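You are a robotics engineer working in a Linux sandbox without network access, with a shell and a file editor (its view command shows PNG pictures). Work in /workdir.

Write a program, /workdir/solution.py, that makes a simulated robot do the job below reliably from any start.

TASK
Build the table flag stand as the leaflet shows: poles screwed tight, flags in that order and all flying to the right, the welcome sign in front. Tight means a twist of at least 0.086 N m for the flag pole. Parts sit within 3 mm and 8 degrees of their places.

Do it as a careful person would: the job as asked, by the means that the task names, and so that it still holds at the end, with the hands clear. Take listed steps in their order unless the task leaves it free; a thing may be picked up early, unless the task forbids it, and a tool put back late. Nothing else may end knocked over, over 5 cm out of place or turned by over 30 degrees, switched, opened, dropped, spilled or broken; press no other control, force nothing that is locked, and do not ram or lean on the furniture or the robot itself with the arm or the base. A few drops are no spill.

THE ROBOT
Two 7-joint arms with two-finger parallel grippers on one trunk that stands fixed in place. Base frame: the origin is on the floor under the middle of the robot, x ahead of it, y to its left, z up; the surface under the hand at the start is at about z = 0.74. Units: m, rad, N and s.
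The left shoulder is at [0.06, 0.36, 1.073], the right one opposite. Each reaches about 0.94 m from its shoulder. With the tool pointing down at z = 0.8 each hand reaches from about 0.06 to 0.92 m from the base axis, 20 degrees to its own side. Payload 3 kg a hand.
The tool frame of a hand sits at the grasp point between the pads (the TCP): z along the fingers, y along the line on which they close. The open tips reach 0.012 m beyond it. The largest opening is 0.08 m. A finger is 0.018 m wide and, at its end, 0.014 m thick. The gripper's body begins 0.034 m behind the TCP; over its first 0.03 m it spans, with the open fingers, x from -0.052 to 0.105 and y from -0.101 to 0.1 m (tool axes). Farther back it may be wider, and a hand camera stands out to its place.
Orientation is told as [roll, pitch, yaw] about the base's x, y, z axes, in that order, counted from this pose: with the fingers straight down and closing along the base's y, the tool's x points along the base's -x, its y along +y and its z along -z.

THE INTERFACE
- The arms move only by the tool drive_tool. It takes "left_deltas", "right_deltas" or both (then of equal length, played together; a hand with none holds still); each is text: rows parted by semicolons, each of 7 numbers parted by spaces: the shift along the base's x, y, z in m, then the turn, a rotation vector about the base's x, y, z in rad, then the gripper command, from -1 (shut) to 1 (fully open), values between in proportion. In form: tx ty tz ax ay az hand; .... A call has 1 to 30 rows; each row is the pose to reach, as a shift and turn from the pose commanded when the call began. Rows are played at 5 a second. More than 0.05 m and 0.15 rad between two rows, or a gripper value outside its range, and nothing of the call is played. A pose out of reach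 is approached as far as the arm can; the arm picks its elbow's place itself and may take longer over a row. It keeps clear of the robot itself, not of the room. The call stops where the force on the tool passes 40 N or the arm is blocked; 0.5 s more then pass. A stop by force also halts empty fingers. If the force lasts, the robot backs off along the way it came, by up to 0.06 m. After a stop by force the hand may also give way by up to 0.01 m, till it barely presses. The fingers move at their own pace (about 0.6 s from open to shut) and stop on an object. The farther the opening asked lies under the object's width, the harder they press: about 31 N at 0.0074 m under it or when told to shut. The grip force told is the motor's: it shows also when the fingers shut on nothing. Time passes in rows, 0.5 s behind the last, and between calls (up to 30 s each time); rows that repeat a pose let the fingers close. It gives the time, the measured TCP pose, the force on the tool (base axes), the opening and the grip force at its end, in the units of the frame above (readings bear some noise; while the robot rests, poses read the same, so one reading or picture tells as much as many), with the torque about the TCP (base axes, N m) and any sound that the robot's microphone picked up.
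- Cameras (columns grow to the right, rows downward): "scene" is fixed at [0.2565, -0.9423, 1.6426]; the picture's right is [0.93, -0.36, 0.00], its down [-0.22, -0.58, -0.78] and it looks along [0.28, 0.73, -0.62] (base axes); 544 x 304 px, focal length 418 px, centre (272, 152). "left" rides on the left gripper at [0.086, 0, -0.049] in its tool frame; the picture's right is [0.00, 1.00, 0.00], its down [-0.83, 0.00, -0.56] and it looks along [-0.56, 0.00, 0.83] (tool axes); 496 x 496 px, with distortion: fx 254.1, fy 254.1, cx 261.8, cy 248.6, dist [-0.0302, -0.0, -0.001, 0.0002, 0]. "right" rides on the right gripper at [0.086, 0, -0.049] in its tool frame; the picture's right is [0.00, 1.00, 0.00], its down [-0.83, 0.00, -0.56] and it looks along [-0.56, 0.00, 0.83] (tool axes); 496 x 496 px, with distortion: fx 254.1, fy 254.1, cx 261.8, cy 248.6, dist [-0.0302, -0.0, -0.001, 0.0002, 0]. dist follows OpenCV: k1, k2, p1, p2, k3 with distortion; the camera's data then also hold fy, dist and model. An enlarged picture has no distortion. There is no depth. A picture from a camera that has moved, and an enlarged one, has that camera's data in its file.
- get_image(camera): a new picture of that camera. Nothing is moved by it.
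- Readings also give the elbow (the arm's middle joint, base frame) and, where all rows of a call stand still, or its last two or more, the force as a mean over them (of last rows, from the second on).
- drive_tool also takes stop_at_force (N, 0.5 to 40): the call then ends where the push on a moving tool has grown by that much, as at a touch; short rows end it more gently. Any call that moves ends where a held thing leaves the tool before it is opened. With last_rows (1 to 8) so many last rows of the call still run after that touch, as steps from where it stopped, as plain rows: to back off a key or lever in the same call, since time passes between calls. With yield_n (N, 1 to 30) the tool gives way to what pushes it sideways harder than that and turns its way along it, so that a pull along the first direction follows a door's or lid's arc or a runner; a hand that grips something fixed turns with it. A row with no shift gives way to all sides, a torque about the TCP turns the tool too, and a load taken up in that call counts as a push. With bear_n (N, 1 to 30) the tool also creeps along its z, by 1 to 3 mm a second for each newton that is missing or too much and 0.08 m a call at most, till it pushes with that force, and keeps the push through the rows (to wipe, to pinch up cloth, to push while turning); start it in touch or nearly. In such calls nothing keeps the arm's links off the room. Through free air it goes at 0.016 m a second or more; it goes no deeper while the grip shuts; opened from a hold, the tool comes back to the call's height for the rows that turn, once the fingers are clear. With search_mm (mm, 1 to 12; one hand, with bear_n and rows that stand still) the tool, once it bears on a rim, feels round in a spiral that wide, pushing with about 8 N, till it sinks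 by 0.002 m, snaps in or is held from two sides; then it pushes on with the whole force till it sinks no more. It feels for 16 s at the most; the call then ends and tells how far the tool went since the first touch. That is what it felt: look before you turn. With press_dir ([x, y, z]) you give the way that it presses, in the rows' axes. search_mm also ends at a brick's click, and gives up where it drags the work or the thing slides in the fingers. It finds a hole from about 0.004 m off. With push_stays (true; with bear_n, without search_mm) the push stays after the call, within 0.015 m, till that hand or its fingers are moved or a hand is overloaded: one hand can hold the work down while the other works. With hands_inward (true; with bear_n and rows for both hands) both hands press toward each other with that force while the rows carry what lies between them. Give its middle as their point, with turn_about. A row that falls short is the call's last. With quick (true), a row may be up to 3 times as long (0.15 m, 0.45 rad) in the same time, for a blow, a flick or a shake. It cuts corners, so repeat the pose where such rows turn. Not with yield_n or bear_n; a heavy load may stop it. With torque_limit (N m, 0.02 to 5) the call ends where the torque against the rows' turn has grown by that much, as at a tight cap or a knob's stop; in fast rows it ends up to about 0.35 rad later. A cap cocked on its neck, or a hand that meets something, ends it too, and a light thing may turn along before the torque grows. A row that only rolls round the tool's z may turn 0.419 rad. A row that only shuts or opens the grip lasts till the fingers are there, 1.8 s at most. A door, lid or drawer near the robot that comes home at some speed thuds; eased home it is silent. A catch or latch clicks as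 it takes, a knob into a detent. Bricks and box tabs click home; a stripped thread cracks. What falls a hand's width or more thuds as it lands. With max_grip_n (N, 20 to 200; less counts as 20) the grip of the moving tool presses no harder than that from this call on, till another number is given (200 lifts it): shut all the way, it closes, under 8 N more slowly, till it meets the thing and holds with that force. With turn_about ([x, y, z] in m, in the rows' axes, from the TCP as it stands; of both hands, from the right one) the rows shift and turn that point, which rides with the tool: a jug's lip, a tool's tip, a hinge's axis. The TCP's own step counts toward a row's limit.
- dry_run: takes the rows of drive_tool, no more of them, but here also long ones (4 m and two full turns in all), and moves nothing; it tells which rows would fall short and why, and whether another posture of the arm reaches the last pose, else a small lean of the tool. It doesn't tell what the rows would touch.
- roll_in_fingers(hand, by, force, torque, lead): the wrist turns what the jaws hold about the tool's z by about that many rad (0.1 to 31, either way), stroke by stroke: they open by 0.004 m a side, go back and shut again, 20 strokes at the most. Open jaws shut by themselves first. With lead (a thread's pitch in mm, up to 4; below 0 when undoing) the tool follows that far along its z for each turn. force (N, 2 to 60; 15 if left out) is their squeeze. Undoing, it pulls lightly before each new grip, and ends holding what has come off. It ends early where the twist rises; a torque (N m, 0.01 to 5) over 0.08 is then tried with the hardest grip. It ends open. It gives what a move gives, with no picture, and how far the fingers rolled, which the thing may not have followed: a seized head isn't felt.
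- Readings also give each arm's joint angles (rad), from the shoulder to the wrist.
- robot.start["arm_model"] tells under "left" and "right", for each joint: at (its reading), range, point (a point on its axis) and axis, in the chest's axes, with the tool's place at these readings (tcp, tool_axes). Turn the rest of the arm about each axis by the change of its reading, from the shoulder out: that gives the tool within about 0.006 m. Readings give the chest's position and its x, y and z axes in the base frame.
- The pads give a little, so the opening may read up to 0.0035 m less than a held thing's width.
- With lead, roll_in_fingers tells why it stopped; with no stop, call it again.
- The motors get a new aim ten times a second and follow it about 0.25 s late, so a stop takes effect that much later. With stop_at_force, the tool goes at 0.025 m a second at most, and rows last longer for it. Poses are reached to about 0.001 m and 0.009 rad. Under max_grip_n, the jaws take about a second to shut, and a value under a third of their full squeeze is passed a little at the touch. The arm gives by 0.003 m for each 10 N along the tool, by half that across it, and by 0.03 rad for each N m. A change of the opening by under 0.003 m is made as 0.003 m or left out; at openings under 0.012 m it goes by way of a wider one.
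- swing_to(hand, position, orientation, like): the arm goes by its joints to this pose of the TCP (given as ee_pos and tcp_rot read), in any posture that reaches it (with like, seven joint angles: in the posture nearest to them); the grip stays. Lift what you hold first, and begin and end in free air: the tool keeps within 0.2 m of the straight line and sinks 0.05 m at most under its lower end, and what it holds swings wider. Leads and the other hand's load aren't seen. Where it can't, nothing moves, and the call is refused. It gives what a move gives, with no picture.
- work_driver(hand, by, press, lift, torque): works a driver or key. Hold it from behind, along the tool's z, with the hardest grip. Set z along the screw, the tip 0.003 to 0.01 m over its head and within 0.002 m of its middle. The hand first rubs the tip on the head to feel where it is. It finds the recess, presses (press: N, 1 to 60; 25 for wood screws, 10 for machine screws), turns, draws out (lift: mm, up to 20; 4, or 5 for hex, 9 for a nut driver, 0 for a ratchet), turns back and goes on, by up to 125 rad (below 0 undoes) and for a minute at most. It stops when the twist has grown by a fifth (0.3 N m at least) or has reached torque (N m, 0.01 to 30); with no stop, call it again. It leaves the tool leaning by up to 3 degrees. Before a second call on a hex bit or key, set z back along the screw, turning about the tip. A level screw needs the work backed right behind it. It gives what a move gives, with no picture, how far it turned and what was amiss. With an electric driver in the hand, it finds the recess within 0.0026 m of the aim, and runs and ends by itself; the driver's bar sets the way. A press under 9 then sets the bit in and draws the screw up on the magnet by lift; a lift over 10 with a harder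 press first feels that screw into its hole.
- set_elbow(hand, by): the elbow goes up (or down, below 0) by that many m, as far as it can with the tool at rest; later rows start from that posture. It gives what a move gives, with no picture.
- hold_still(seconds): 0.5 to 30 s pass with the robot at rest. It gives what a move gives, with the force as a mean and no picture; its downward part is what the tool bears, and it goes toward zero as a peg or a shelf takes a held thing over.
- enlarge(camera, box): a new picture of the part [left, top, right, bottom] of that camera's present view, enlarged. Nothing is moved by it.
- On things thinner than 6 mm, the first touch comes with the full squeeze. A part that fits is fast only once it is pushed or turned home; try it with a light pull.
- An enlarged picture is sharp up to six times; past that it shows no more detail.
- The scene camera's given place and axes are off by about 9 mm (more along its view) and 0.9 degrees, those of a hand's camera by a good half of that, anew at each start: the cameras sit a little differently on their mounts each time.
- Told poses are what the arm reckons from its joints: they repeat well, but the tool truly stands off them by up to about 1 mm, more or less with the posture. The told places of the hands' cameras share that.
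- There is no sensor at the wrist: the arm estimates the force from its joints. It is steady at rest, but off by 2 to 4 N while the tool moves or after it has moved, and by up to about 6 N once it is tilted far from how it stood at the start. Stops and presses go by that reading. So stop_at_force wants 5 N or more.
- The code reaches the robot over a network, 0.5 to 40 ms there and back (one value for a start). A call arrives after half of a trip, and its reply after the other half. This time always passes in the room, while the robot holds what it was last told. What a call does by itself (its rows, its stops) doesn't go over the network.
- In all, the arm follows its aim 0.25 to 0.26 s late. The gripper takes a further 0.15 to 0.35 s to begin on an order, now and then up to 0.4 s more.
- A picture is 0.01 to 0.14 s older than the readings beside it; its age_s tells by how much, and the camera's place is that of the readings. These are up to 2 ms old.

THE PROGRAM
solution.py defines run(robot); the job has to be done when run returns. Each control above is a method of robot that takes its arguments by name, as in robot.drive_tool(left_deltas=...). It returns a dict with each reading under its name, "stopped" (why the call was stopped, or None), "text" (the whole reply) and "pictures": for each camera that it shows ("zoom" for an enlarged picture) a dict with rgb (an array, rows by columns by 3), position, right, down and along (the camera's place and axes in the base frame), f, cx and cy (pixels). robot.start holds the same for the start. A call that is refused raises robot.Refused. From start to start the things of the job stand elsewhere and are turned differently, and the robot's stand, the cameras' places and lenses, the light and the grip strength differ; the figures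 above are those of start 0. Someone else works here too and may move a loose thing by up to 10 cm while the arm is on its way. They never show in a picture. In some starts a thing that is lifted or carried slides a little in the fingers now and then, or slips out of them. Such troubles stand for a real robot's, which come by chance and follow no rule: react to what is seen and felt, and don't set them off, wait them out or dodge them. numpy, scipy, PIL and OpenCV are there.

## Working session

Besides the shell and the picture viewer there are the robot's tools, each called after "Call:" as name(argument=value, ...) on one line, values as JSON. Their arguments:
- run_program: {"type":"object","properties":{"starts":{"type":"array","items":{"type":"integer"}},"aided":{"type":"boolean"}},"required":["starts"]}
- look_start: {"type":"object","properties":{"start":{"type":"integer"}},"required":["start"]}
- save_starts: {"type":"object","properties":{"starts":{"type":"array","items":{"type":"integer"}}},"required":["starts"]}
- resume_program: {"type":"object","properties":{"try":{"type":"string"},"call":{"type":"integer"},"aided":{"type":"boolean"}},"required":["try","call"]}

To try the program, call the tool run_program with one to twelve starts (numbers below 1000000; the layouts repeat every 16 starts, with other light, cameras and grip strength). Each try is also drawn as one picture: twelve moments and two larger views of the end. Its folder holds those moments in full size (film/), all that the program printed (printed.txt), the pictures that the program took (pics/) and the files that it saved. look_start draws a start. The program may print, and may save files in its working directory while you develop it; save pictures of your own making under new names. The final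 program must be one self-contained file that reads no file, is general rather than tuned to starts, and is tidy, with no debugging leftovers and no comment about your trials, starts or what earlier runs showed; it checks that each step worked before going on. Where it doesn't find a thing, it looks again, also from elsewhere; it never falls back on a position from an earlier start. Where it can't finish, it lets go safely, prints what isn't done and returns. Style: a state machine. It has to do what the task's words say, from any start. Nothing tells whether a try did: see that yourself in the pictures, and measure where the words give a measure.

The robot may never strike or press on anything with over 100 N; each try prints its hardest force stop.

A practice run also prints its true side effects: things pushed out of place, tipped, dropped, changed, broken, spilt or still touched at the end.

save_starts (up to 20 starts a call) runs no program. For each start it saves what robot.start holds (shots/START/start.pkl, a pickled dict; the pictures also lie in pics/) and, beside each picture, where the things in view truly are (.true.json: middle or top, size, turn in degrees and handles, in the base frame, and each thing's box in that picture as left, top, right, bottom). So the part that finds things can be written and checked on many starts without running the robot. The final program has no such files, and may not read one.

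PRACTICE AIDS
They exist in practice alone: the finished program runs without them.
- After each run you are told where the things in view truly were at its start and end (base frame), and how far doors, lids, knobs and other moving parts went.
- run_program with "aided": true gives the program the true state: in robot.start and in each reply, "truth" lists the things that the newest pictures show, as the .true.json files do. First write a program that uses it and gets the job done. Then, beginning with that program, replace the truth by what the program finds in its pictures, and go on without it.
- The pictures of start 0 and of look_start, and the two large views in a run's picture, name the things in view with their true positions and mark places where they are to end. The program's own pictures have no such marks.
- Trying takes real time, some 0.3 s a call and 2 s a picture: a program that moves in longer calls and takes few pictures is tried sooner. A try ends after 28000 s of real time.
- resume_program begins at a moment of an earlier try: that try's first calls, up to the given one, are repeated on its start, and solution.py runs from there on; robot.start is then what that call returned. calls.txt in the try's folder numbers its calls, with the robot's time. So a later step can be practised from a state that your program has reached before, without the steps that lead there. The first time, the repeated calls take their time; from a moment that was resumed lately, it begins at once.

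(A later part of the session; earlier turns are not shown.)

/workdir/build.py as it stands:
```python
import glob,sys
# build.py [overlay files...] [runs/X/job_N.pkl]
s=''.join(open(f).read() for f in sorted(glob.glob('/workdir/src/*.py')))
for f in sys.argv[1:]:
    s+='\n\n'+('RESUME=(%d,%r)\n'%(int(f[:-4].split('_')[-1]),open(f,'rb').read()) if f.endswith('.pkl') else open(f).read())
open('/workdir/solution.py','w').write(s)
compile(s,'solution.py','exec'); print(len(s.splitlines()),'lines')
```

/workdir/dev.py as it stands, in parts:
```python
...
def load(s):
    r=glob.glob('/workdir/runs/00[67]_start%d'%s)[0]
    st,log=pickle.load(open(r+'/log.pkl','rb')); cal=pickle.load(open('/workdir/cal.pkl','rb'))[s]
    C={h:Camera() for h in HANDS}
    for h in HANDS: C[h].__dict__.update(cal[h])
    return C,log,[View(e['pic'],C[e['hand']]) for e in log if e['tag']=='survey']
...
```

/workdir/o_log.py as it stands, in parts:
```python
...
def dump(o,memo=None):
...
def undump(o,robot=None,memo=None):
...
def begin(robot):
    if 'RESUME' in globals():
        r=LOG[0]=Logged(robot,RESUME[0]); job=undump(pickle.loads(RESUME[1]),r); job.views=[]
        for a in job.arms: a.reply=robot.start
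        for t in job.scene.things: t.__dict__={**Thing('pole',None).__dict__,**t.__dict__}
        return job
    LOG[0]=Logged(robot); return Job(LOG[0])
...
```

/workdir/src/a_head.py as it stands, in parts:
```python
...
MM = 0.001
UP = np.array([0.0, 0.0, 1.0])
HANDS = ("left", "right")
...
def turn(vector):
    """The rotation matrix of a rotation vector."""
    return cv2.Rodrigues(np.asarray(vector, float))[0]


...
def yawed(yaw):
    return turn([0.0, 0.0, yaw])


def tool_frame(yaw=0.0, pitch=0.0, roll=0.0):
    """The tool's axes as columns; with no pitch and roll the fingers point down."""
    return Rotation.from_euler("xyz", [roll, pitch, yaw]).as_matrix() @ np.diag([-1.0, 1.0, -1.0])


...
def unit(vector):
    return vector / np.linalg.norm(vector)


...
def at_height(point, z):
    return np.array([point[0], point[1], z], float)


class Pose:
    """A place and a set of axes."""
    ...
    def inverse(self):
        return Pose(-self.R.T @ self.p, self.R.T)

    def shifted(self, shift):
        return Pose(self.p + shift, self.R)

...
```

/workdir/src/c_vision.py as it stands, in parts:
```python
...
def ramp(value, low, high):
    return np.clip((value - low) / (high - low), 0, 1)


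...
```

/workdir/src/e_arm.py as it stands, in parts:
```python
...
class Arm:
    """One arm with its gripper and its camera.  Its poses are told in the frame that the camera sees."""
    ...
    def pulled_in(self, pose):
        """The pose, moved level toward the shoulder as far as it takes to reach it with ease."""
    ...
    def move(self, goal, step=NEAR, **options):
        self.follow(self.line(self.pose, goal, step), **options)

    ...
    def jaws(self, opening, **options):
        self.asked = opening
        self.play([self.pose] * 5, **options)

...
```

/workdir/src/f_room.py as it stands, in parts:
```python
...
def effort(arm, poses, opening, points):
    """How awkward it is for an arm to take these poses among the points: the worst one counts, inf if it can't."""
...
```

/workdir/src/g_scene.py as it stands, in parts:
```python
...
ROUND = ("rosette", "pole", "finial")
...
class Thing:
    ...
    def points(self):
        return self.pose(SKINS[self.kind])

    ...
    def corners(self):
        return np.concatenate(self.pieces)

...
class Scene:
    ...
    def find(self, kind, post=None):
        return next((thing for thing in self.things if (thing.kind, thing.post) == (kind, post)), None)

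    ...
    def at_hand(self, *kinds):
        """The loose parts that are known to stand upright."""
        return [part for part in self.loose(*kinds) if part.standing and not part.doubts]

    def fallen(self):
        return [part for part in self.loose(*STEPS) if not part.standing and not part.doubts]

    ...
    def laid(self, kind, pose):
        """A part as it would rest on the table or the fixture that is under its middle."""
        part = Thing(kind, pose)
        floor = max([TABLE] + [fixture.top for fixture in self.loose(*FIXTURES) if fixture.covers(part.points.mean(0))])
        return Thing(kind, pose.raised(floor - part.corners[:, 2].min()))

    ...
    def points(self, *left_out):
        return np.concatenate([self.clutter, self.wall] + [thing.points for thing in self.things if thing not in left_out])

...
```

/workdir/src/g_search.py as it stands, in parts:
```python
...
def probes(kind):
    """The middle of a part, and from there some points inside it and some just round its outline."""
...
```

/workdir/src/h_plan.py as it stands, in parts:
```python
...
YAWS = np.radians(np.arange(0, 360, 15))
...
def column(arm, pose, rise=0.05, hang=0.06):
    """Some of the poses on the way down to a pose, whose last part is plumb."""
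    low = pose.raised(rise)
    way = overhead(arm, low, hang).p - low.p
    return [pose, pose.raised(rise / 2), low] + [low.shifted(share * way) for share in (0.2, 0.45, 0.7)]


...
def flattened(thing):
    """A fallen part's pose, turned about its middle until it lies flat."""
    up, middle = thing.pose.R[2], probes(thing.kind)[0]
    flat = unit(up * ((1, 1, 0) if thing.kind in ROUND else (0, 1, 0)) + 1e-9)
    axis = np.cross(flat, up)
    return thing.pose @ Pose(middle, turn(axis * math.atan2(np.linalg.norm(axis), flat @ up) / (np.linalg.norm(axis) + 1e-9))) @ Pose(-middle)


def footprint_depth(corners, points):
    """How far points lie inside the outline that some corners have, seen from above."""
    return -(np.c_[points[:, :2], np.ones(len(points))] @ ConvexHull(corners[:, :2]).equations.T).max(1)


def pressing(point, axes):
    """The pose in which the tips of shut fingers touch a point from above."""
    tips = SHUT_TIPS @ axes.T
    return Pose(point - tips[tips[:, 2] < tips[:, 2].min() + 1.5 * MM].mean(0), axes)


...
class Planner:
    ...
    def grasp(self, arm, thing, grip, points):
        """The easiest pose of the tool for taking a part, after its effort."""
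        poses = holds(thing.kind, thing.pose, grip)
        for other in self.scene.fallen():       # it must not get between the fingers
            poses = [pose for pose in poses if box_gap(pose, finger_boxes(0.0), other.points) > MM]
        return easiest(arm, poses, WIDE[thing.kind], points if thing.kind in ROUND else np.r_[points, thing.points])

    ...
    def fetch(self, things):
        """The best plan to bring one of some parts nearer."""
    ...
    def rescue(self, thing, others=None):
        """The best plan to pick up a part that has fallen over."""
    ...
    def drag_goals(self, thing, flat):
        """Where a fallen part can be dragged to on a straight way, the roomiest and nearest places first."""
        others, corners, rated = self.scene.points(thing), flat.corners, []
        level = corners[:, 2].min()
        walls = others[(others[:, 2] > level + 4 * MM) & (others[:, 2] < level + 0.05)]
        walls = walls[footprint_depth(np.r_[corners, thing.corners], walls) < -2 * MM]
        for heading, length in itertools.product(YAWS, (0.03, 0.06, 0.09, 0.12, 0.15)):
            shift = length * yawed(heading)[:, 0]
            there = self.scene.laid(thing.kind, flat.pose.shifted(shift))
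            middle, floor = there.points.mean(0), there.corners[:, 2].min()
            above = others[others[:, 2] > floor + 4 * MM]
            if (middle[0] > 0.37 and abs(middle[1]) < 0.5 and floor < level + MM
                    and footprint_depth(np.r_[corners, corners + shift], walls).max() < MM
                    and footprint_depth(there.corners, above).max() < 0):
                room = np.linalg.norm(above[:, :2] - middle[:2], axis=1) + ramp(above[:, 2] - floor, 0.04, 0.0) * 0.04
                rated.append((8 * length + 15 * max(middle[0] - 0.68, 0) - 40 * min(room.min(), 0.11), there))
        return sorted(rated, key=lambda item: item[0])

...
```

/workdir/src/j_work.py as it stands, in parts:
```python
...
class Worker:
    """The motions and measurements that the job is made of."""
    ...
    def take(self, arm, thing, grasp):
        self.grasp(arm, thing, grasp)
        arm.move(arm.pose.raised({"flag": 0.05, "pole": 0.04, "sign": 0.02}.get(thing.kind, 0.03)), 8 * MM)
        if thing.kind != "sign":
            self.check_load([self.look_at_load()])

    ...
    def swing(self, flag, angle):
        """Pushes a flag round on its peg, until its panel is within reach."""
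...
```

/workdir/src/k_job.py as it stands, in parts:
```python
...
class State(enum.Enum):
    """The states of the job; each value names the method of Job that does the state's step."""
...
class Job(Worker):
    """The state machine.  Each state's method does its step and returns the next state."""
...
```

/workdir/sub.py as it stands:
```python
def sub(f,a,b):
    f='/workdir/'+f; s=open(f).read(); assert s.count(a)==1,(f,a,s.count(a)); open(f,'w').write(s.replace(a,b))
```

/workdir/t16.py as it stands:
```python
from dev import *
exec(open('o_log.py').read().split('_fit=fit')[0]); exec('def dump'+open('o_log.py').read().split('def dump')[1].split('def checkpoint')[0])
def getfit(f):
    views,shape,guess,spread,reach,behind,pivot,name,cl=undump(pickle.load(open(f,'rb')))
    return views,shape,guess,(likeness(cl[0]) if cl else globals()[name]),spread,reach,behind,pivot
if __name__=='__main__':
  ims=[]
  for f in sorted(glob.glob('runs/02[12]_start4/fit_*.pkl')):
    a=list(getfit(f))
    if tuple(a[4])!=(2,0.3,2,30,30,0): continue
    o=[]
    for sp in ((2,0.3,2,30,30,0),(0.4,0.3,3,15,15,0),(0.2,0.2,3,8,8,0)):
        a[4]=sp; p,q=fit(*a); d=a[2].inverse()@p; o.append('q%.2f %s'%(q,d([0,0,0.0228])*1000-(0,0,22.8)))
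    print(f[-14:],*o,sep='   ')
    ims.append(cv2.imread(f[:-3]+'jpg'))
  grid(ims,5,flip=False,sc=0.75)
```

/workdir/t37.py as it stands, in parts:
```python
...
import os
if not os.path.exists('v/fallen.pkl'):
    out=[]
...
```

```bash
cd /workdir && cat src/g_search.py; cat t29.py; cat o_y.py; ls runs | tail -20
```

```text
# ------------------------------------------------------------------ parts that have gone astray

FLOORS = TABLE + MM * np.array([0, 6, 16, 30])      # the table, and the fixtures' tops, holes and slots
HALF_TURNS = [turn(math.pi * axis) for axis in np.eye(3)]
SEARCH_RADIUS = {"rosette": 0.05, "pole": 0.17, "flag": 0.09, "finial": 0.05, "sign": 0.10}

# What is printed on both faces of the flat parts: the pen's width and its strokes, in mm from the face's middle.
# The waves on the blue flag look the same upside down.
PRINTS = {"yellow": (9, [[(x, -10), (x, top)] for x, top in ((-13, -7), (0, 2), (13, 11))]),
          "red": (3, [[(x, 16), (x + 11, 0), (x, -16)] for x in (-19, -6, 8)]),
          "green": (13, [[dot, dot] for dot in ((0, 10), (-10, -8), (10, -8))]),
          "blue": (1, [[(-24, 0), (24, 0)]]),
          "sign": (10, [[(-38, 5), (38, 5)]])}


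def membership(thing, scale):
    """A function of the tints that is 1 on a thing and 0 elsewhere, for pictures with so many pixels per metre."""
    def is_flag(a, b, light):
        return ramp(np.hypot(a - FLAG_TINTS[thing.colour][0], b - FLAG_TINTS[thing.colour][1]), 0.55, 0.35)

    def is_metal(a, b, light):
        return is_brass(a, b, light) * ramp(b - a, 0.2, 0.4)

    def is_sign(a, b, light):
        """Lying, it is brighter than the table; standing, only its top edge and its print show."""
        levels = np.uint8(np.clip(128 + 80 * light, 0, 255))
        grey = ramp(np.hypot(a, 0.7 * b), 0.16, 0.08)
        return np.maximum(is_paper(a, b, light), grey * ramp(cv2.absdiff(levels, cv2.medianBlur(levels, size)), 6.0, 14.0))

    size = 2 * round(6 * MM * scale) + 1
    member = is_flag if thing.colour else is_sign if thing.kind == "sign" else is_metal
    gap = cv2.getStructuringElement(cv2.MORPH_ELLIPSE, (3, 3) if thing.kind in ROUND else (size, size))
    return lambda *tints: cv2.morphologyEx(np.float32(member(*tints)), cv2.MORPH_CLOSE, gap)


def sightings(survey, thing, clutter):
    """The places where a survey shows a part's colour, the likeliest first."""
    member, radius = membership(thing, 750), SEARCH_RADIUS[thing.kind]
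    score = np.max([survey.over_ring(survey.level(TABLE + height, member)[0], 0, 6 * MM if thing.kind in ROUND else 15 * MM)
                    for height in MM * np.array([6, 20, 36, 52])], 0)
    cells = np.dstack([survey.x, survey.y])
    score *= ramp(KDTree(clutter[:, :2]).query(cells, distance_upper_bound=0.03)[0], -0.01, 0.03)
    score /= 1 + (np.linalg.norm(cells - thing.pose.p[:2], axis=2) / 0.25) ** 2
    places = []
    for _ in range(3):
        places.append(survey.peak(score)[0])
        score[survey.within(places[-1], radius)] = 0
    if all(flat_distance(place, thing.pose.p) > radius / 2 for place in places):
        places.insert(int(thing.kind != "sign"), at_height(thing.pose.p, TABLE))     # a standing sign hardly shows
    return places


@functools.cache
def probes(kind):
    """The middle of a part, and from there some points inside it and some just round its outline."""
    corners = np.concatenate(SHAPES[kind])
    axes = [np.arange(low - 7 * MM, high + 7 * MM, 1.5 * MM) for low, high in zip(corners.min(0), corners.max(0))]
    if kind not in ROUND:
        axes[1] = [0.0]
    grid = np.random.default_rng(0).permutation(np.stack(np.meshgrid(*axes), -1).reshape(-1, 3))
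    depth = np.min([(np.c_[grid, np.ones(len(grid))] @ ConvexHull(piece).equations.T).max(1) for piece in SHAPES[kind]], 0)
    middle = grid[depth < 0].mean(0)
    return middle, grid[depth < 0][:90] - middle, grid[np.abs(depth - 4.5 * MM) < 2 * MM][:90] - middle


class Patches:
    """The patches of a part's colour that the known pieces leave in some pictures of a place."""

    def __init__(self, views, thing, place, known):
        self.views, self.thing, self.place, self.maps = views, thing, place, []
        for view in views:
            clear = 1 - np.float32(cv2.dilate(view.cover(known + view.hand_pieces()), np.ones((5, 5), np.uint8)))
            member = membership(thing, view.scale(place))(*view.tints())
            self.maps.append(cv2.GaussianBlur(np.dstack([member * clear, clear]), (0, 0), 1.2 * MM * view.scale(place)))
        self.middle, self.inner, self.outer = probes(thing.kind)

    def at(self, points):
        """In what share of the pictures that show them the points have the part's colour."""
        sums = sum(cv2.remap(maps, np.float32(np.clip(view.project(points), -9, 999)), None, cv2.INTER_LINEAR)
                   for view, maps in zip(self.views, self.maps))
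        return sums[..., 0] / np.maximum(sums[..., 1], len(self.views) / 2)

    def match(self, centres, axes):
        """How well the part would fill a patch, for a stack of poses of its middle; it has to rest on something."""
        points = centres[:, None] + np.r_[self.inner, self.outer] @ axes.transpose(0, 2, 1)
        inside, outside = np.split(self.at(points), [len(self.inner)], axis=1)
        lowest = points[:, :len(self.inner), 2].min(1) - TABLE
        return inside.mean(1) - 0.6 * outside.mean(1) - 20 * np.abs(lowest - np.clip(lowest, 0, 0.04))

    def best_pose(self):
        """Tries many poses at random, and improves fewer and fewer of the best in ever smaller steps."""
        rng, radius = np.random.default_rng(0), SEARCH_RADIUS[self.thing.kind]
        extent = np.linalg.norm(self.inner, axis=1).max()
        cells = at_height(self.place, TABLE) + rng.uniform((-radius, -radius, 0), (radius, radius, 0.11), (600, 500, 3))
        weights = self.at(cells).ravel().astype(float) ** 8 + 1e-12
        centres = rng.choice(cells.reshape(-1, 3), 8000, p=weights / weights.sum())
        axes = Rotation.from_quat(rng.normal(size=(8000, 4))).as_matrix()
        scores = self.match(centres, axes)
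        for count, step in ((500, 0.25), (250, 0.15), (100, 0.08), (40, 0.04), (20, 0.02)):
            best = np.argsort(-scores)[:count]
            centres, axes, scores = centres[best], axes[best], scores[best]
            for _ in range(16):
                moves = step * rng.normal(size=(count, 6)) * rng.uniform(0, 1, (count, 6)) ** 2
                turned = axes @ Rotation.from_rotvec(2 * moves[:, 3:]).as_matrix()
                shifted = centres + extent * np.einsum("nij,nj->ni", turned, moves[:, :3])
                values = self.match(shifted, turned)
                better = values > scores
                centres[better], axes[better], scores[better] = shifted[better], turned[better], values[better]
        return Pose(centres[scores.argmax()], axes[scores.argmax()]) @ Pose(-self.middle)


def overturned(thing, pose, half_turn):
    """A pose turned end over end, so that the thing fills nearly the same room."""
    corners = np.concatenate(thing.shape)
    middle = (corners.min(0) + corners.max(0)) / 2
    return pose @ Pose(middle, half_turn) @ Pose(-middle)


def legibility(views, thing, pose):
    """How much better a flat part's print reads in this pose than upside down, from -1 to 1."""
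    width, strokes = PRINTS[thing.colour or thing.kind]
    half = np.array([34, 22] if thing.colour else [52, 13])
    template = np.zeros(2 * half[::-1] + 1, np.float32)
    cv2.polylines(template, [np.int32(stroke) + half for stroke in strokes], False, 1.0, width)
    middle, thickness = thing.shape[-1].mean(0), np.ptp(thing.shape[-1][:, 1])
    x, z = MM * np.array(np.meshgrid(*(np.arange(-n - 3, n + 4) for n in half)))
    margins, weights = [], []
    for view in views:
        facing = -unit(pose.inverse()(view.eye.p) - middle)[1]
        pixels = view.project(pose(middle + np.sign(facing) * np.dstack([x, 0 * x - thickness / 2, z * np.sign(facing)])))
        light = cv2.remap(view.tints()[2], np.float32(pixels), None, cv2.INTER_LINEAR, borderMode=cv2.BORDER_REPLICATE)
        ink = np.abs(light - np.median(light, axis=1, keepdims=True))
        right, wrong = (cv2.matchTemplate(ink, np.ascontiguousarray(way), cv2.TM_CCOEFF_NORMED).max()
                        for way in (template, template[::-1, ::-1]))
        margins.append(right - wrong)
        weights.append(facing ** 2 * max(right, wrong, 0.01) ** 2)
    return np.dot(margins, weights) / (sum(weights) + 0.02)


def right_way_up(views, thing, pose):
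    """Of the two poses that a flat part's outline allows, the one its print speaks for, else the one nearer to its last."""
    other, corners = overturned(thing, pose, HALF_TURNS[0]), np.concatenate(thing.shape)
    near, far = (np.linalg.norm(it(corners) - thing.pose(corners), axis=1).mean() for it in (pose, other))
    return pose if legibility(views, thing, pose) + 0.04 * np.sign(far - near) > 0 else other


def at_rest(thing, pose):
    """A measured pose, made upright and set onto a floor if it is nearly so."""
    corners = np.concatenate(thing.shape)
    if thing.kind == "rosette" and pose.R[2, 2] < 0:      # its two faces can't be told apart
        pose = overturned(thing, pose, HALF_TURNS[0])
    if pose.R[2, 2] > math.cos(0.14):
        top = corners[:, 2].max() * UP
        pose = Pose(pose(top) - top, yawed(pose.yaw))
    gap = min(FLOORS - pose(corners)[:, 2].min(), key=abs)
    return pose.raised(gap) if abs(gap) < 3 * MM else pose


def locate(views, thing, place, known):
    """The pose of a part near a place, in whatever attitude; None if the pictures don't show it."""
    patches = Patches(views, thing, place, known)
    rough = patches.best_pose()
    guesses, shape = [rough, overturned(thing, rough, HALF_TURNS[0 if thing.kind in ROUND else 2])], thing.shape
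    spread = (3, 3, 3, 100, 100, 0 if thing.kind in ROUND else 100)
    if thing.kind == "sign":
        guesses = [rough if rough.R[2, 2] > 0 else overturned(thing, rough, HALF_TURNS[0])]
        if rough.lean < 0.6:
            shape, spread = SIGN_EDGE, (3, 3, 3, 0, 50, 50)
    fits = [(guess, 0.0) for guess in guesses]
    for reach in (5 * MM, 2 * MM):
        fits = [fit(views, shape, pose, thing.feature, spread, reach, known, Pose(np.concatenate(shape).mean(0)))
                for pose, _ in fits]
    pose, quality = max(fits, key=lambda found: found[1])
    if quality < 0.65 or patches.match(pose(patches.middle)[None], pose.R[None])[0] < 0.39:
        return None
    return at_rest(thing, pose if thing.kind in ROUND else right_way_up(views, thing, pose))
from t16 import *
def drops(s,run='038'):
    return undump(pickle.load(open('runs/%s_start%d/drops.pkl'%(run,s),'rb')))
SS=[0,1,2,3,4,5,6,7,8,10,12,14]
if __name__=='__main__':
    ims=[]
    for s in SS:
        first,views,sc,close,T=drops(s)
        for k,x,vs in close:
            if sc.things[k].kind in sys.argv[1:] and (x['tilt']>3 or 'all' in sys.argv):
                for v in vs[1:3]:
                    im=v.rgb[::-1,::-1,::-1].copy(); cv2.putText(im,'%d %s'%(s,x['tilt']),(5,25),0,0.9,(255,255,255),2); ims.append(im)
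    grid(ims[:24],6,flip=False,sc=0.55)
def run(robot):
    job=begin(robot); A,B=job.arms; r=job.robot
    for a in job.arms: job.park(a)
    part=Pose([0.46,0,0.92],turn([math.radians(45),0,0]))   # z leans to -y: toward the right arm
    gB=Pose([0,0,0.027],tool_frame(math.pi/2))
    tB=part@gB
    tA=Pose(part([0,0,0.002]),turn([-math.radians(45),0,0])@tool_frame(-math.pi/2))
    print(tA.R,tB.R,A.twist(tA),B.twist(tB))
    A.asked=0.013; B.asked=0.032
    A.follow(job.swing_over(A,tA)+[tA])
    B.follow(job.swing_over(B,backed(tB,0.12))+[backed(tB,0.12)])
    print(r.dry_run(right_deltas=B.rows(B.pose,B.line(B.pose,tB,0.005)))['text'])
    for d in (0.07,0.04,0.02,0.01,0.005,0.0):
        st=B.play(B.line(B.pose,backed(tB,d),0.005)+[backed(tB,d)],stop_at_force=8)
        print(d,st,(B.pose.p-backed(tB,d).p)*1000,(A.pose.p-tA.p)*1000,[l for l in B.reply['text'].split('\n') if not l.startswith(('left_','right_','chest','clock'))])
        if d in(0.07,0.0): snap(B,'B',tB.p,0.08); snap(A,'A',tB.p,0.08)
    print([B.reply[h+'_joint angles'] for h in HANDS])
    B.jaws(0.016); A.jaws(0.03)
    print(A.play(A.line(A.pose,backed(tA,0.15),0.01)),(A.pose.p-backed(tA,0.15).p)*1000)
036_start2
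036_start3
036_start5
036_start7
036_start8
036_start9
037_start11
038_start0
038_start1
038_start10
038_start12
038_start14
038_start2
038_start3
038_start4
038_start5
038_start6
038_start7
038_start8
039_start0
```

```bash
cd /workdir && cat > t38.py <<'EOF'
from t29 import *
class R: start={}; Refused=KeyError
arms=[Arm(R,h) for h in HANDS]
for s,sc in undump(pickle.load(open('v/fallen.pkl','rb'))):
    P=Planner(sc,arms)
    for t in sc.fallen():
        if (s,t.kind) not in ((0,'flag'),(0,'sign'),(5,'flag'),(14,'flag')): continue
        if P.rescue(t).cost<6: continue
        others, flat = sc.points(t), sc.laid(t.kind, flattened(t))
        middle, inner, _ = probes(t.kind)
        spots = flat.pose((middle + 0.6 * np.r_[[[0, 0, 0]], inner[:4]]) * ((0, 0, 1) if t.kind in ROUND else 1))
        spots[:, 2] = flat.top if t.kind in ROUND else flat.corners[:, 2].min() + 5 * MM
        starts = [(effort(arm, column(arm, pose), 0.0, others), arm, pose)
                  for arm, spot, yaw, pitch in itertools.product(arms, spots, YAWS[::2], np.radians([0, 20, 35, -20]))
                  for pose in [pressing(spot, tool_frame(yaw, pitch))]]
        rk=sc.find('rack').pose
        print(s,t.kind,t.colour,'rack',rk.p,math.degrees(rk.yaw),'mid',t.points.mean(0),'in rack',rk.inverse()(t.points.mean(0))*1000,'starts',sum(x[0]<math.inf for x in starts),'goals',len(P.drag_goals(t,flat)))
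        print((rk.inverse()@t.pose).p*1000,(rk.inverse()@t.pose).R)
        print([ (o.kind,o.colour,np.round((rk.inverse()@o.pose).p*1000).tolist(),round(math.degrees((rk.inverse()@o.pose).yaw)),o.standing) for o in sc.things if o.kind in('flag','sign')])
EOF
python t38.py
```

```text
0 flag yellow rack [ 0.78 -0.07  0.76] -99.0 mid [ 0.84 -0.13  0.76] in rack [51.75 69.01  3.84] starts 0 goals 6
[ 11.28 102.6    6.1 ] [[ 1.    0.06 -0.04]
 [-0.04  0.01 -1.  ]
 [-0.06  1.    0.01]]
[('flag', 'green', [0.0, 0.0, 0.0], 0, np.True_), ('flag', 'red', [-1.0, 40.0, 0.0], 0, np.True_), ('flag', 'yellow', [11.0, 103.0, 6.0], -81, np.False_), ('flag', 'blue', [-4.0, 121.0, 0.0], 0, np.True_), ('sign', None, [46.0, -57.0, 5.0], 180, np.False_)]
0 sign None rack [ 0.78 -0.07  0.76] -99.0 mid [ 0.69 -0.1   0.75] in rack [ 48.61 -76.18  -7.22] starts 6 goals 0
[ 45.92 -57.3    5.  ] [[ 1.   -0.    0.  ]
 [ 0.   -0.54 -0.84]
 [ 0.    0.84 -0.54]]
[('flag', 'green', [0.0, 0.0, 0.0], 0, np.True_), ('flag', 'red', [-1.0, 40.0, 0.0], 0, np.True_), ('flag', 'yellow', [11.0, 103.0, 6.0], -81, np.False_), ('flag', 'blue', [-4.0, 121.0, 0.0], 0, np.True_), ('sign', None, [46.0, -57.0, 5.0], 180, np.False_)]
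5 flag yellow rack [0.69 0.06 0.76] -81.0 mid [0.76 0.01 0.79] in rack [58.06 61.57 34.89] starts 0 goals 3
[ 9.83 78.8  22.74] [[ 0.96  0.11  0.25]
 [ 0.07  0.77 -0.64]
 [-0.26  0.63  0.73]]
[('flag', 'green', [0.0, 0.0, 0.0], 0, np.True_), ('flag', 'red', [7.0, 42.0, 0.0], 0, np.True_), ('flag', 'yellow', [10.0, 79.0, 23.0], -8, np.False_), ('flag', 'blue', [4.0, 121.0, 0.0], 0, np.True_), ('sign', None, [42.0, -51.0, 0.0], 180, np.True_)]
14 flag red rack [ 0.65 -0.08  0.76] -90.0 mid [ 0.67 -0.14  0.79] in rack [54.38 21.62 34.5 ] starts 0 goals 6
[ 5.96 39.28 23.86] [[ 0.96  0.12  0.26]
 [ 0.08  0.74 -0.67]
 [-0.28  0.66  0.7 ]]
[('flag', 'green', [0.0, 0.0, 0.0], 0, np.True_), ('flag', 'red', [6.0, 39.0, 24.0], -10, np.False_), ('flag', 'yellow', [2.0, 80.0, 0.0], 0, np.True_), ('flag', 'blue', [2.0, 120.0, 0.0], 0, np.True_), ('sign', None, [51.0, -54.0, 0.0], -1, np.True_)]
```

```bash
cd /workdir && cat > t38.py <<'EOF'
from t29 import *
class R: start={}; Refused=KeyError
arms=[Arm(R,h) for h in HANDS]
for s,sc in undump(pickle.load(open('v/fallen.pkl','rb'))):
    P=Planner(sc,arms)
    for t in sc.fallen():
        if (s,t.kind) not in ((0,'sign'),): continue
        others, flat = sc.points(t), sc.laid(t.kind, flattened(t))
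        corners=flat.corners; level = corners[:, 2].min(); print(level, corners, t.corners)
        im=np.full((900,900,3),255,np.uint8); c=t.points.mean(0)
        def px(p): return (int(450-(p[1]-c[1])*2000),int(450-(p[0]-c[0])*2000))
        for p in sc.clutter: cv2.circle(im,px(p),2,(0,0,255),-1)
        for o in sc.things:
            for p in o.points: cv2.circle(im,px(p),2,(255,0,0) if o is t else (0,0,0),-1)
        for p in flat.points: cv2.circle(im,px(p),2,(0,200,0),-1)
        cv2.imwrite('v/a.png',im)
        walls = others[(others[:, 2] > level + 4 * MM) & (others[:, 2] < level + 0.05)]
        walls = walls[footprint_depth(np.r_[corners, t.corners], walls) < -2 * MM]
        for heading in YAWS:
            shift=0.03*yawed(heading)[:,0]; there=sc.laid(t.kind,flat.pose.shifted(shift)); floor=there.corners[:,2].min(); above = others[others[:, 2] > floor + 4 * MM]
            print(round(math.degrees(heading)),floor,footprint_depth(np.r_[corners, corners + shift], walls).max(),footprint_depth(there.corners, above).max())
EOF
python t38.py
```

```text
0.74 [[ 0.72 -0.04  0.74]
 [ 0.69 -0.04  0.74]
 [ 0.72 -0.04  0.74]
 [ 0.69 -0.04  0.74]
 [ 0.71 -0.16  0.74]
 [ 0.67 -0.16  0.74]
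 [ 0.71 -0.16  0.74]
 [ 0.67 -0.16  0.74]] [[ 0.72 -0.04  0.76]
 [ 0.69 -0.04  0.74]
 [ 0.72 -0.04  0.76]
 [ 0.69 -0.04  0.74]
 [ 0.7  -0.16  0.76]
 [ 0.67 -0.16  0.74]
 [ 0.7  -0.16  0.76]
 [ 0.67 -0.16  0.74]]
0 0.754 0.026570107089497585 -0.019380961133315777
15 0.754 0.024380455056545514 -0.02157061316626785
30 0.754 0.02031929166758606 -0.025631776555227304
45 0.754 0.01620368625214974 -0.031287689726626655
60 0.754 0.019887894020381602 -0.038152911544673374
75 0.74 0.0165265531114015 0.01687389757503366
90 0.74 0.01255074109801757 0.009073479280168217
105 0.74 0.010677881244172793 0.0016129041298633684
120 0.74 0.008077341429570728 -0.005083398178713616
135 0.74 0.004926344144981498 -0.003968874614811269
150 0.74 0.0014396246480802288 0.0006755324587127687
165 0.74 0.0025388570581428294 0.0025388570581428294
180 0.74 0.0023699375486729846 0.0023699375486729846
195 0.74 0.0006919202280032399 0.0001802855157210237
210 0.74 0.004504794666489675 -0.003880877873238542
225 0.74 0.008010674792980121 -0.00388069794011503
240 0.74 0.010970640670594944 0.0029845238779316885
255 0.74 0.013182975516357609 0.010591200821041258
270 0.74 0.01842095042616909 0.017901693987118383
285 0.754 0.018131868917355853 -0.03695727965817874
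300 0.754 0.015961791431430394 -0.03026097734960187
315 0.754 0.0211071157833691 -0.02484395243944426
330 0.754 0.02487570199953737 -0.021075366223275993
345 0.754 0.02673902659896732 -0.019212041623846043
```

View /workdir/v/a.png

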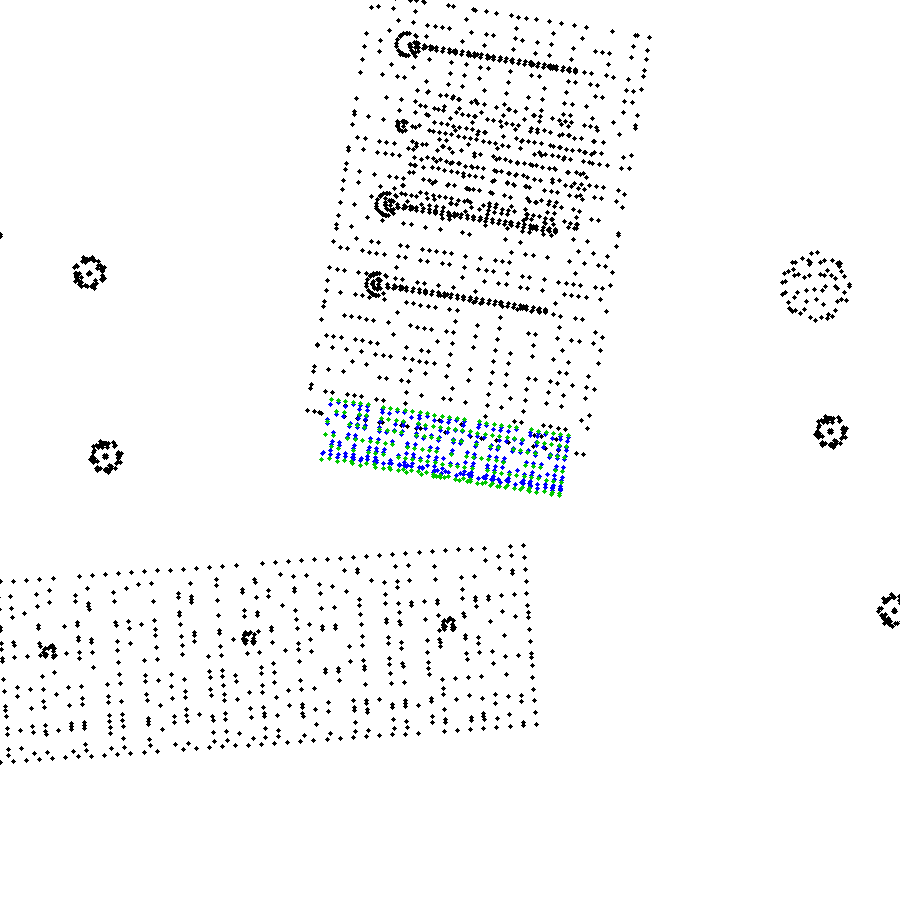

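```bash
cd /workdir && cat > e1.py <<'EOF'
from sub import sub
sub('src/h_plan.py','''        others, corners, rated = self.scene.points(thing), flat.corners, []
        level = corners[:, 2].min()
        walls = others[(others[:, 2] > level + 4 * MM) & (others[:, 2] < level + 0.05)]
        walls = walls[footprint_depth(np.r_[corners, thing.corners], walls) < -2 * MM]
        for heading, length in itertools.product(YAWS, (0.03, 0.06, 0.09, 0.12, 0.15)):
            shift = length * yawed(heading)[:, 0]
            there = self.scene.laid(thing.kind, flat.pose.shifted(shift))
            middle, floor = there.points.mean(0), there.corners[:, 2].min()
            above = others[others[:, 2] > floor + 4 * MM]
            if (middle[0] > 0.37 and abs(middle[1]) < 0.5 and floor < level + MM
                    and footprint_depth(np.r_[corners, corners + shift], walls).max() < MM
''','''        scene, corners, rated = self.scene, flat.corners, []
        props = [other for other in scene.things if footprint_depth(np.r_[corners, thing.corners], other.points).max() > -2 * MM]
        others, walls, level = scene.points(thing), scene.points(*props), corners[:, 2].min()
        walls = walls[(walls[:, 2] > level + 4 * MM) & (walls[:, 2] < level + 0.05)]
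        length_axis = flat.pose.R[:, 2 if thing.kind in ROUND else 0]
        for heading, length in itertools.product(YAWS, (0.03, 0.06, 0.09, 0.12, 0.15)):
            shift = length * yawed(heading) @ unit(at_height(length_axis, 0))
            midway, there = (scene.laid(thing.kind, flat.pose.shifted(share * shift)) for share in (0.5, 1))
            middle, above = there.points.mean(0), others[others[:, 2] > there.corners[:, 2].min() + 4 * MM]
            if (middle[0] > 0.37 and abs(middle[1]) < 0.5 and max(midway.top, there.top) < flat.top + MM
                    and footprint_depth(np.r_[corners, corners + shift], walls).max() < MM
''')
sub('src/h_plan.py','ramp(above[:, 2] - floor, 0.04, 0.0) * 0.04','ramp(above[:, 2] - middle[2], 0.04, 0.0) * 0.04')
EOF
python e1.py; python build.py; python t37.py sign 2>&1 | cut -c1-220; cat t16.py | head -30; cat dev.py
```

```text
2564 lines
0 sign  [ 0.69 -0.1   0.75] lean 57 cost inf 0.1s drag 6.1 8.6s right [ 0.69 -0.08  0.76] [-0.04 -0.08  0.  ] tilt 0
1 sign  [ 0.69 -0.16  0.76] lean 88 cost 4.4 0.8s right [-52.43   9.52  18.  ] [ 0.42 -0.91  0.  ] w36 tilt 25 | take [ 0.  0. 39.] lean 0 at [0.44 0.15 0.89] tilts 68 23 14.6s
12 sign  [ 0.67 -0.1   0.76] lean 88 cost 5.1 0.7s right [-52.5    9.49  18.  ] [ 0.43 -0.9   0.  ] w36 tilt 25 | take [ 0.  0. 39.] lean 0 at [0.44 0.15 0.89] tilts 45 45 14.7s
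from dev import *
exec(open('o_log.py').read().split('_fit=fit')[0]); exec('def dump'+open('o_log.py').read().split('def dump')[1].split('def checkpoint')[0])
def getfit(f):
    views,shape,guess,spread,reach,behind,pivot,name,cl=undump(pickle.load(open(f,'rb')))
    return views,shape,guess,(likeness(cl[0]) if cl else globals()[name]),spread,reach,behind,pivot
if __name__=='__main__':
  ims=[]
  for f in sorted(glob.glob('runs/02[12]_start4/fit_*.pkl')):
    a=list(getfit(f))
    if tuple(a[4])!=(2,0.3,2,30,30,0): continue
    o=[]
    for sp in ((2,0.3,2,30,30,0),(0.4,0.3,3,15,15,0),(0.2,0.2,3,8,8,0)):
        a[4]=sp; p,q=fit(*a); d=a[2].inverse()@p; o.append('q%.2f %s'%(q,d([0,0,0.0228])*1000-(0,0,22.8)))
    print(f[-14:],*o,sep='   ')
    ims.append(cv2.imread(f[:-3]+'jpg'))
  grid(ims,5,flip=False,sc=0.75)
import glob,pickle,time,sys
for f in sorted(glob.glob('/workdir/src/*.py')): exec(compile(open(f).read(),f,'exec'))
np.set_printoptions(precision=2,suppress=True,linewidth=200)
def draw(view,pieces,sc=1,col=(255,0,255),im=None,hid=True):
    if im is None: im=cv2.resize(view.rgb,None,fx=sc,fy=sc,interpolation=cv2.INTER_CUBIC)[...,::-1].copy()
    m=view.cover(view.hand_pieces()) if hid else np.zeros(view.rgb.shape[:2],np.uint8)
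    if len(pieces):
      P,n=outline(view,pieces,m)
      for p in view.project(P): cv2.circle(im,tuple(np.round((p+0.5)*sc-0.5).astype(int)),1 if sc>1 else 0,col,-1)
    return im
def grid(ims,cols,name='v/a.png',flip=True,sc=1):
    ims=[i[::-1,::-1] if flip else i for i in ims]; ims=ims+[ims[0]*0]*(-len(ims)%cols)
    g=np.vstack([np.hstack(ims[i:i+cols]) for i in range(0,len(ims),cols)])
    cv2.imwrite('/workdir/'+name,g if sc==1 else cv2.resize(g,None,fx=sc,fy=sc,interpolation=cv2.INTER_AREA))
def load(s):
    r=glob.glob('/workdir/runs/00[67]_start%d'%s)[0]
    st,log=pickle.load(open(r+'/log.pkl','rb')); cal=pickle.load(open('/workdir/cal.pkl','rb'))[s]
    C={h:Camera() for h in HANDS}
    for h in HANDS: C[h].__dict__.update(cal[h])
    return C,log,[View(e['pic'],C[e['hand']]) for e in log if e['tag']=='survey']
def mkview(d):
    v=View.__new__(View); v.__dict__.update(d); v.told=Pose(**d['told']); c=Camera(); c.__dict__.update(d['camera']); v.camera=c; return v
def meas(r):
    log,T=pickle.load(open('/workdir/runs/%s/log.pkl'%r,'rb'))
    return [(e['tag'],mkview(e['v'])) for e in log],[Thing(k,Pose(**p),c) for k,c,p in T]
def pfit(views,fn,p0,feature,windows=(14,10,7,4,3,3),hide=None,sig=3.0):
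    p0=np.array(p0,float); p=p0.copy(); maps=[feature(*v.tints()).astype(np.float32) for v in views]
    masks=[cv2.dilate(v.cover(v.hand_pieces()+(hide or [])),np.ones((7,7),np.uint8)) for v in views]
    def sd(v,piece,spots):
        h=cv2.convexHull(v.project(piece).astype(np.float32),returnPoints=False)[:,0]; q=v.project(piece)[h]; e=np.roll(q,-1,0)-q; l=np.linalg.norm(e,axis=1); k=l>1e-3
        n=np.c_[e[k,1],-e[k,0]]/l[k,None]; return (spots@n.T-(q[k]*n).sum(1)).max(1)
    for w in windows:
        M=[]; P=fn(p)
        for v,m,mask in zip(views,maps,masks):
            allm=v.cover(P)|mask
            for i,piece in enumerate(P):
                pts,n=outline(v,[piece],allm)
                if len(pts)<2: continue
                px=v.project(pts); o,s=nearest_edges(m,px,n,w); M.append((v,i,px+n*o[:,None],ramp(s,0.02,0.1)/np.sqrt(1+(o/(0.35*w))**2)))
        def res(q):
            P=fn(q); return np.concatenate([wt*sd(v,P[i],sp) for v,i,sp,wt in M]+[(q-p0)/sig])
        r=least_squares(res,p,max_nfev=10,diff_step=None,x_scale=1.0); p=r.x
    return p,np.sqrt(np.mean(r.fun**2))
```

```bash
cd /workdir && cat > o_r.py <<'EOF'
STOP=lambda job,e: False
def truth(job,tag):
    o=job.robot._r.get_image(camera='scene'); job.robot.n+=1; T=list(o.get('truth') or [])
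    for t in T:
        if t.get('tilt',0)>2: print('   T',t['name'],t['centre'],t.get('yaw'),t.get('tilt'))
def beliefs(job):
    for t in job.scene.things:
        if t.kind not in('stud','peg') and (t.doubts or not t.standing): print('   B',t.kind,t.colour or '',t.post,np.round(t.points.mean(0),3).tolist(),round(math.degrees(t.pose.yaw)),'lean',round(math.degrees(t.pose.lean)),'doubts %d'%t.doubts if t.doubts else '')
SUM=[]
_cs=Worker.check_seat
def check_seat(s,arm,part):
    h,t=_cs(s,arm,part); print('check',part.kind,part.post,round(h*1000,1),round(math.degrees(t),1)); return h,t
Worker.check_seat=check_seat
_ca=Job.calibrate_arm
def calibrate_arm(s,arm): _ca(s,arm); print('cal',arm.name,arm.camera.mend*1000,round(arm.camera.lift*1000,2))
Job.calibrate_arm=calibrate_arm
_lo=locate
def locate(views,thing,place,known):
    p=_lo(views,thing,place,known); n=LOG[0].n
    pickle.dump(dump((views,thing,place,known)),open('loc_%03d.pkl'%n,'wb')); print('  locate',n,thing.kind,place,p and (p.p,round(math.degrees(p.lean))))
    return p
def save(s): pickle.dump(dump(s),open('job_%03d.pkl'%s.robot.n,'wb'))
def step(s):
    st=s.state; p=s.plan; t0=time.process_time()
    if st not in(State.SEARCH,State.LAY_OUT,State.CHECK) and (st is State.CHOOSE or not os.path.exists('job_%03d.pkl'%s.robot.n)): save(s)
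    info=()
    if p.thing and st in(State.TAKE,State.SWING,State.PICK_UP,State.DRAG):
        g=p.thing.pose.inverse()@p.grasp
        info=(p.thing.colour or p.thing.kind,p.post,p.arm.name,'%.1f'%p.cost,g.p*1000,'tilt %.0f'%math.degrees(p.grasp.lean),p.width and 'w%.0f'%(p.width*1000) or '',p.end.p-p.grasp.p if p.end else '')
    print('== %d %s t%.0f w%.0f'%(s.robot.n,st.name,s.robot.last['clock'],time.time()-T0),*info)
    if st in(State.MEND,State.PICK_UP,State.DRAG,State.HAND_OVER,State.LAY_DOWN): SUM.append('%d %s'%(s.robot.n,st.name))
    try:
        nx=getattr(s,st.value)()
        if st is State.SURVEY: pickle.dump(dump((s.views,s.scene)),open('survey_%03d.pkl'%s.robot.n,'wb'))
        if st is State.SEARCH: beliefs(s)
    except (Trouble,s.robot.Refused) as e:
        where=[f.name for f in traceback.extract_tb(e.__traceback__)][2:]
        print('!! %d %s: %s'%(s.robot.n,st.name,e),where); SUM.append('%d!%s %s: %s'%(s.robot.n,st.name,p.thing and p.thing.kind,'slip' if 'slipped' in str(e) else str(e)[:50]))
        print('   text:',[l for l in s.robot.last['text'].split('\n') if not l.startswith(('left_','right_','chest','clock'))],[s.robot.last[h+'_joint angles'] for h in HANDS])
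        s.setbacks+=1
        if st is State.LAY_OUT: pickle.dump(dump((s.views,s.scene)),open('survey_%03d.pkl'%s.robot.n,'wb'))
        if STOP(s,e): s.state=State.RECOVER; save(s); return State.END
        return State.RECOVER
    if time.process_time()-t0>15: print('   cpu %.0f'%(time.process_time()-t0))
    return nx
Job.step=step
def main(job): job.run()
def run(robot):
    global T0; T0=time.time()
    job=begin(robot)
    try: main(job)
    except Exception: print(traceback.format_exc()); SUM.append('CRASH '+traceback.format_exc()[-300:])
    print('\n'*1+' '*2500); print('SUM',job.robot.n,sum(t.done for t in job.scene.things),'w%.0f'%(time.time()-T0),'; '.join(SUM))
EOF
cat > o_y.py <<'EOF'
def main(job):
    sc=job.scene; rng=np.random.default_rng(int(1e4*job.robot.start['left_ee_pos'][0]) if 'RESUME' not in globals() else 0)
    if not hasattr(job,'todo'): job.todo=[['finial','sign','pole','flag'],['sign','flag','finial','pole'],['pole','finial','flag','sign'],['flag','pole','sign','finial']][rng.integers(4)][:NDROP]
    while True:
        n=0
        while job.state is not State.CHOOSE or job.load or sc.fallen() or any(t.doubts for t in sc.things):
            n+=1
            if job.setbacks>3 or n>25 or job.state is State.END or job.state is State.TAKE: SUM.append('GIVE UP'); save(job); return
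            job.state=job.step()
        if not job.todo: return
        job.setbacks=0; kind=job.todo.pop(0)
        ts=[t for t in sc.at_hand(kind) if t.colour in(None,'green') and not t.fetched]
        t=ts[rng.integers(len(ts))]; p=job.plan=job.planner.fetch([t])
        try:
            if p.cost==math.inf: continue
            if p.swing: job.swing(t,p.swing); p=job.planner.fetch([t])
            if p.cost==math.inf or p.swing: continue
            job.take(p.arm,t,p.grasp); a=p.arm
            up=a.pulled_in(a.pose.shifted([*rng.uniform(-0.012,0.012,2),rng.uniform(0.01,0.06)]))
            if kind=='finial': up=a.pulled_in(Pose(up.p,turn([0.6,0,0])@up.R))
            a.move(up); a.loaded=False; a.jaws(0.03); a.loaded=True
        except Trouble as e: print('real trouble',e)
        print('DROP',kind); SUM.append('%d DROP %s'%(job.robot.n,kind)); job.aim=None; job.state=State.RECOVER
NDROP=2
EOF
python build.py o_log.py o_r.py o_y.py
```

```text
2713 lines
```

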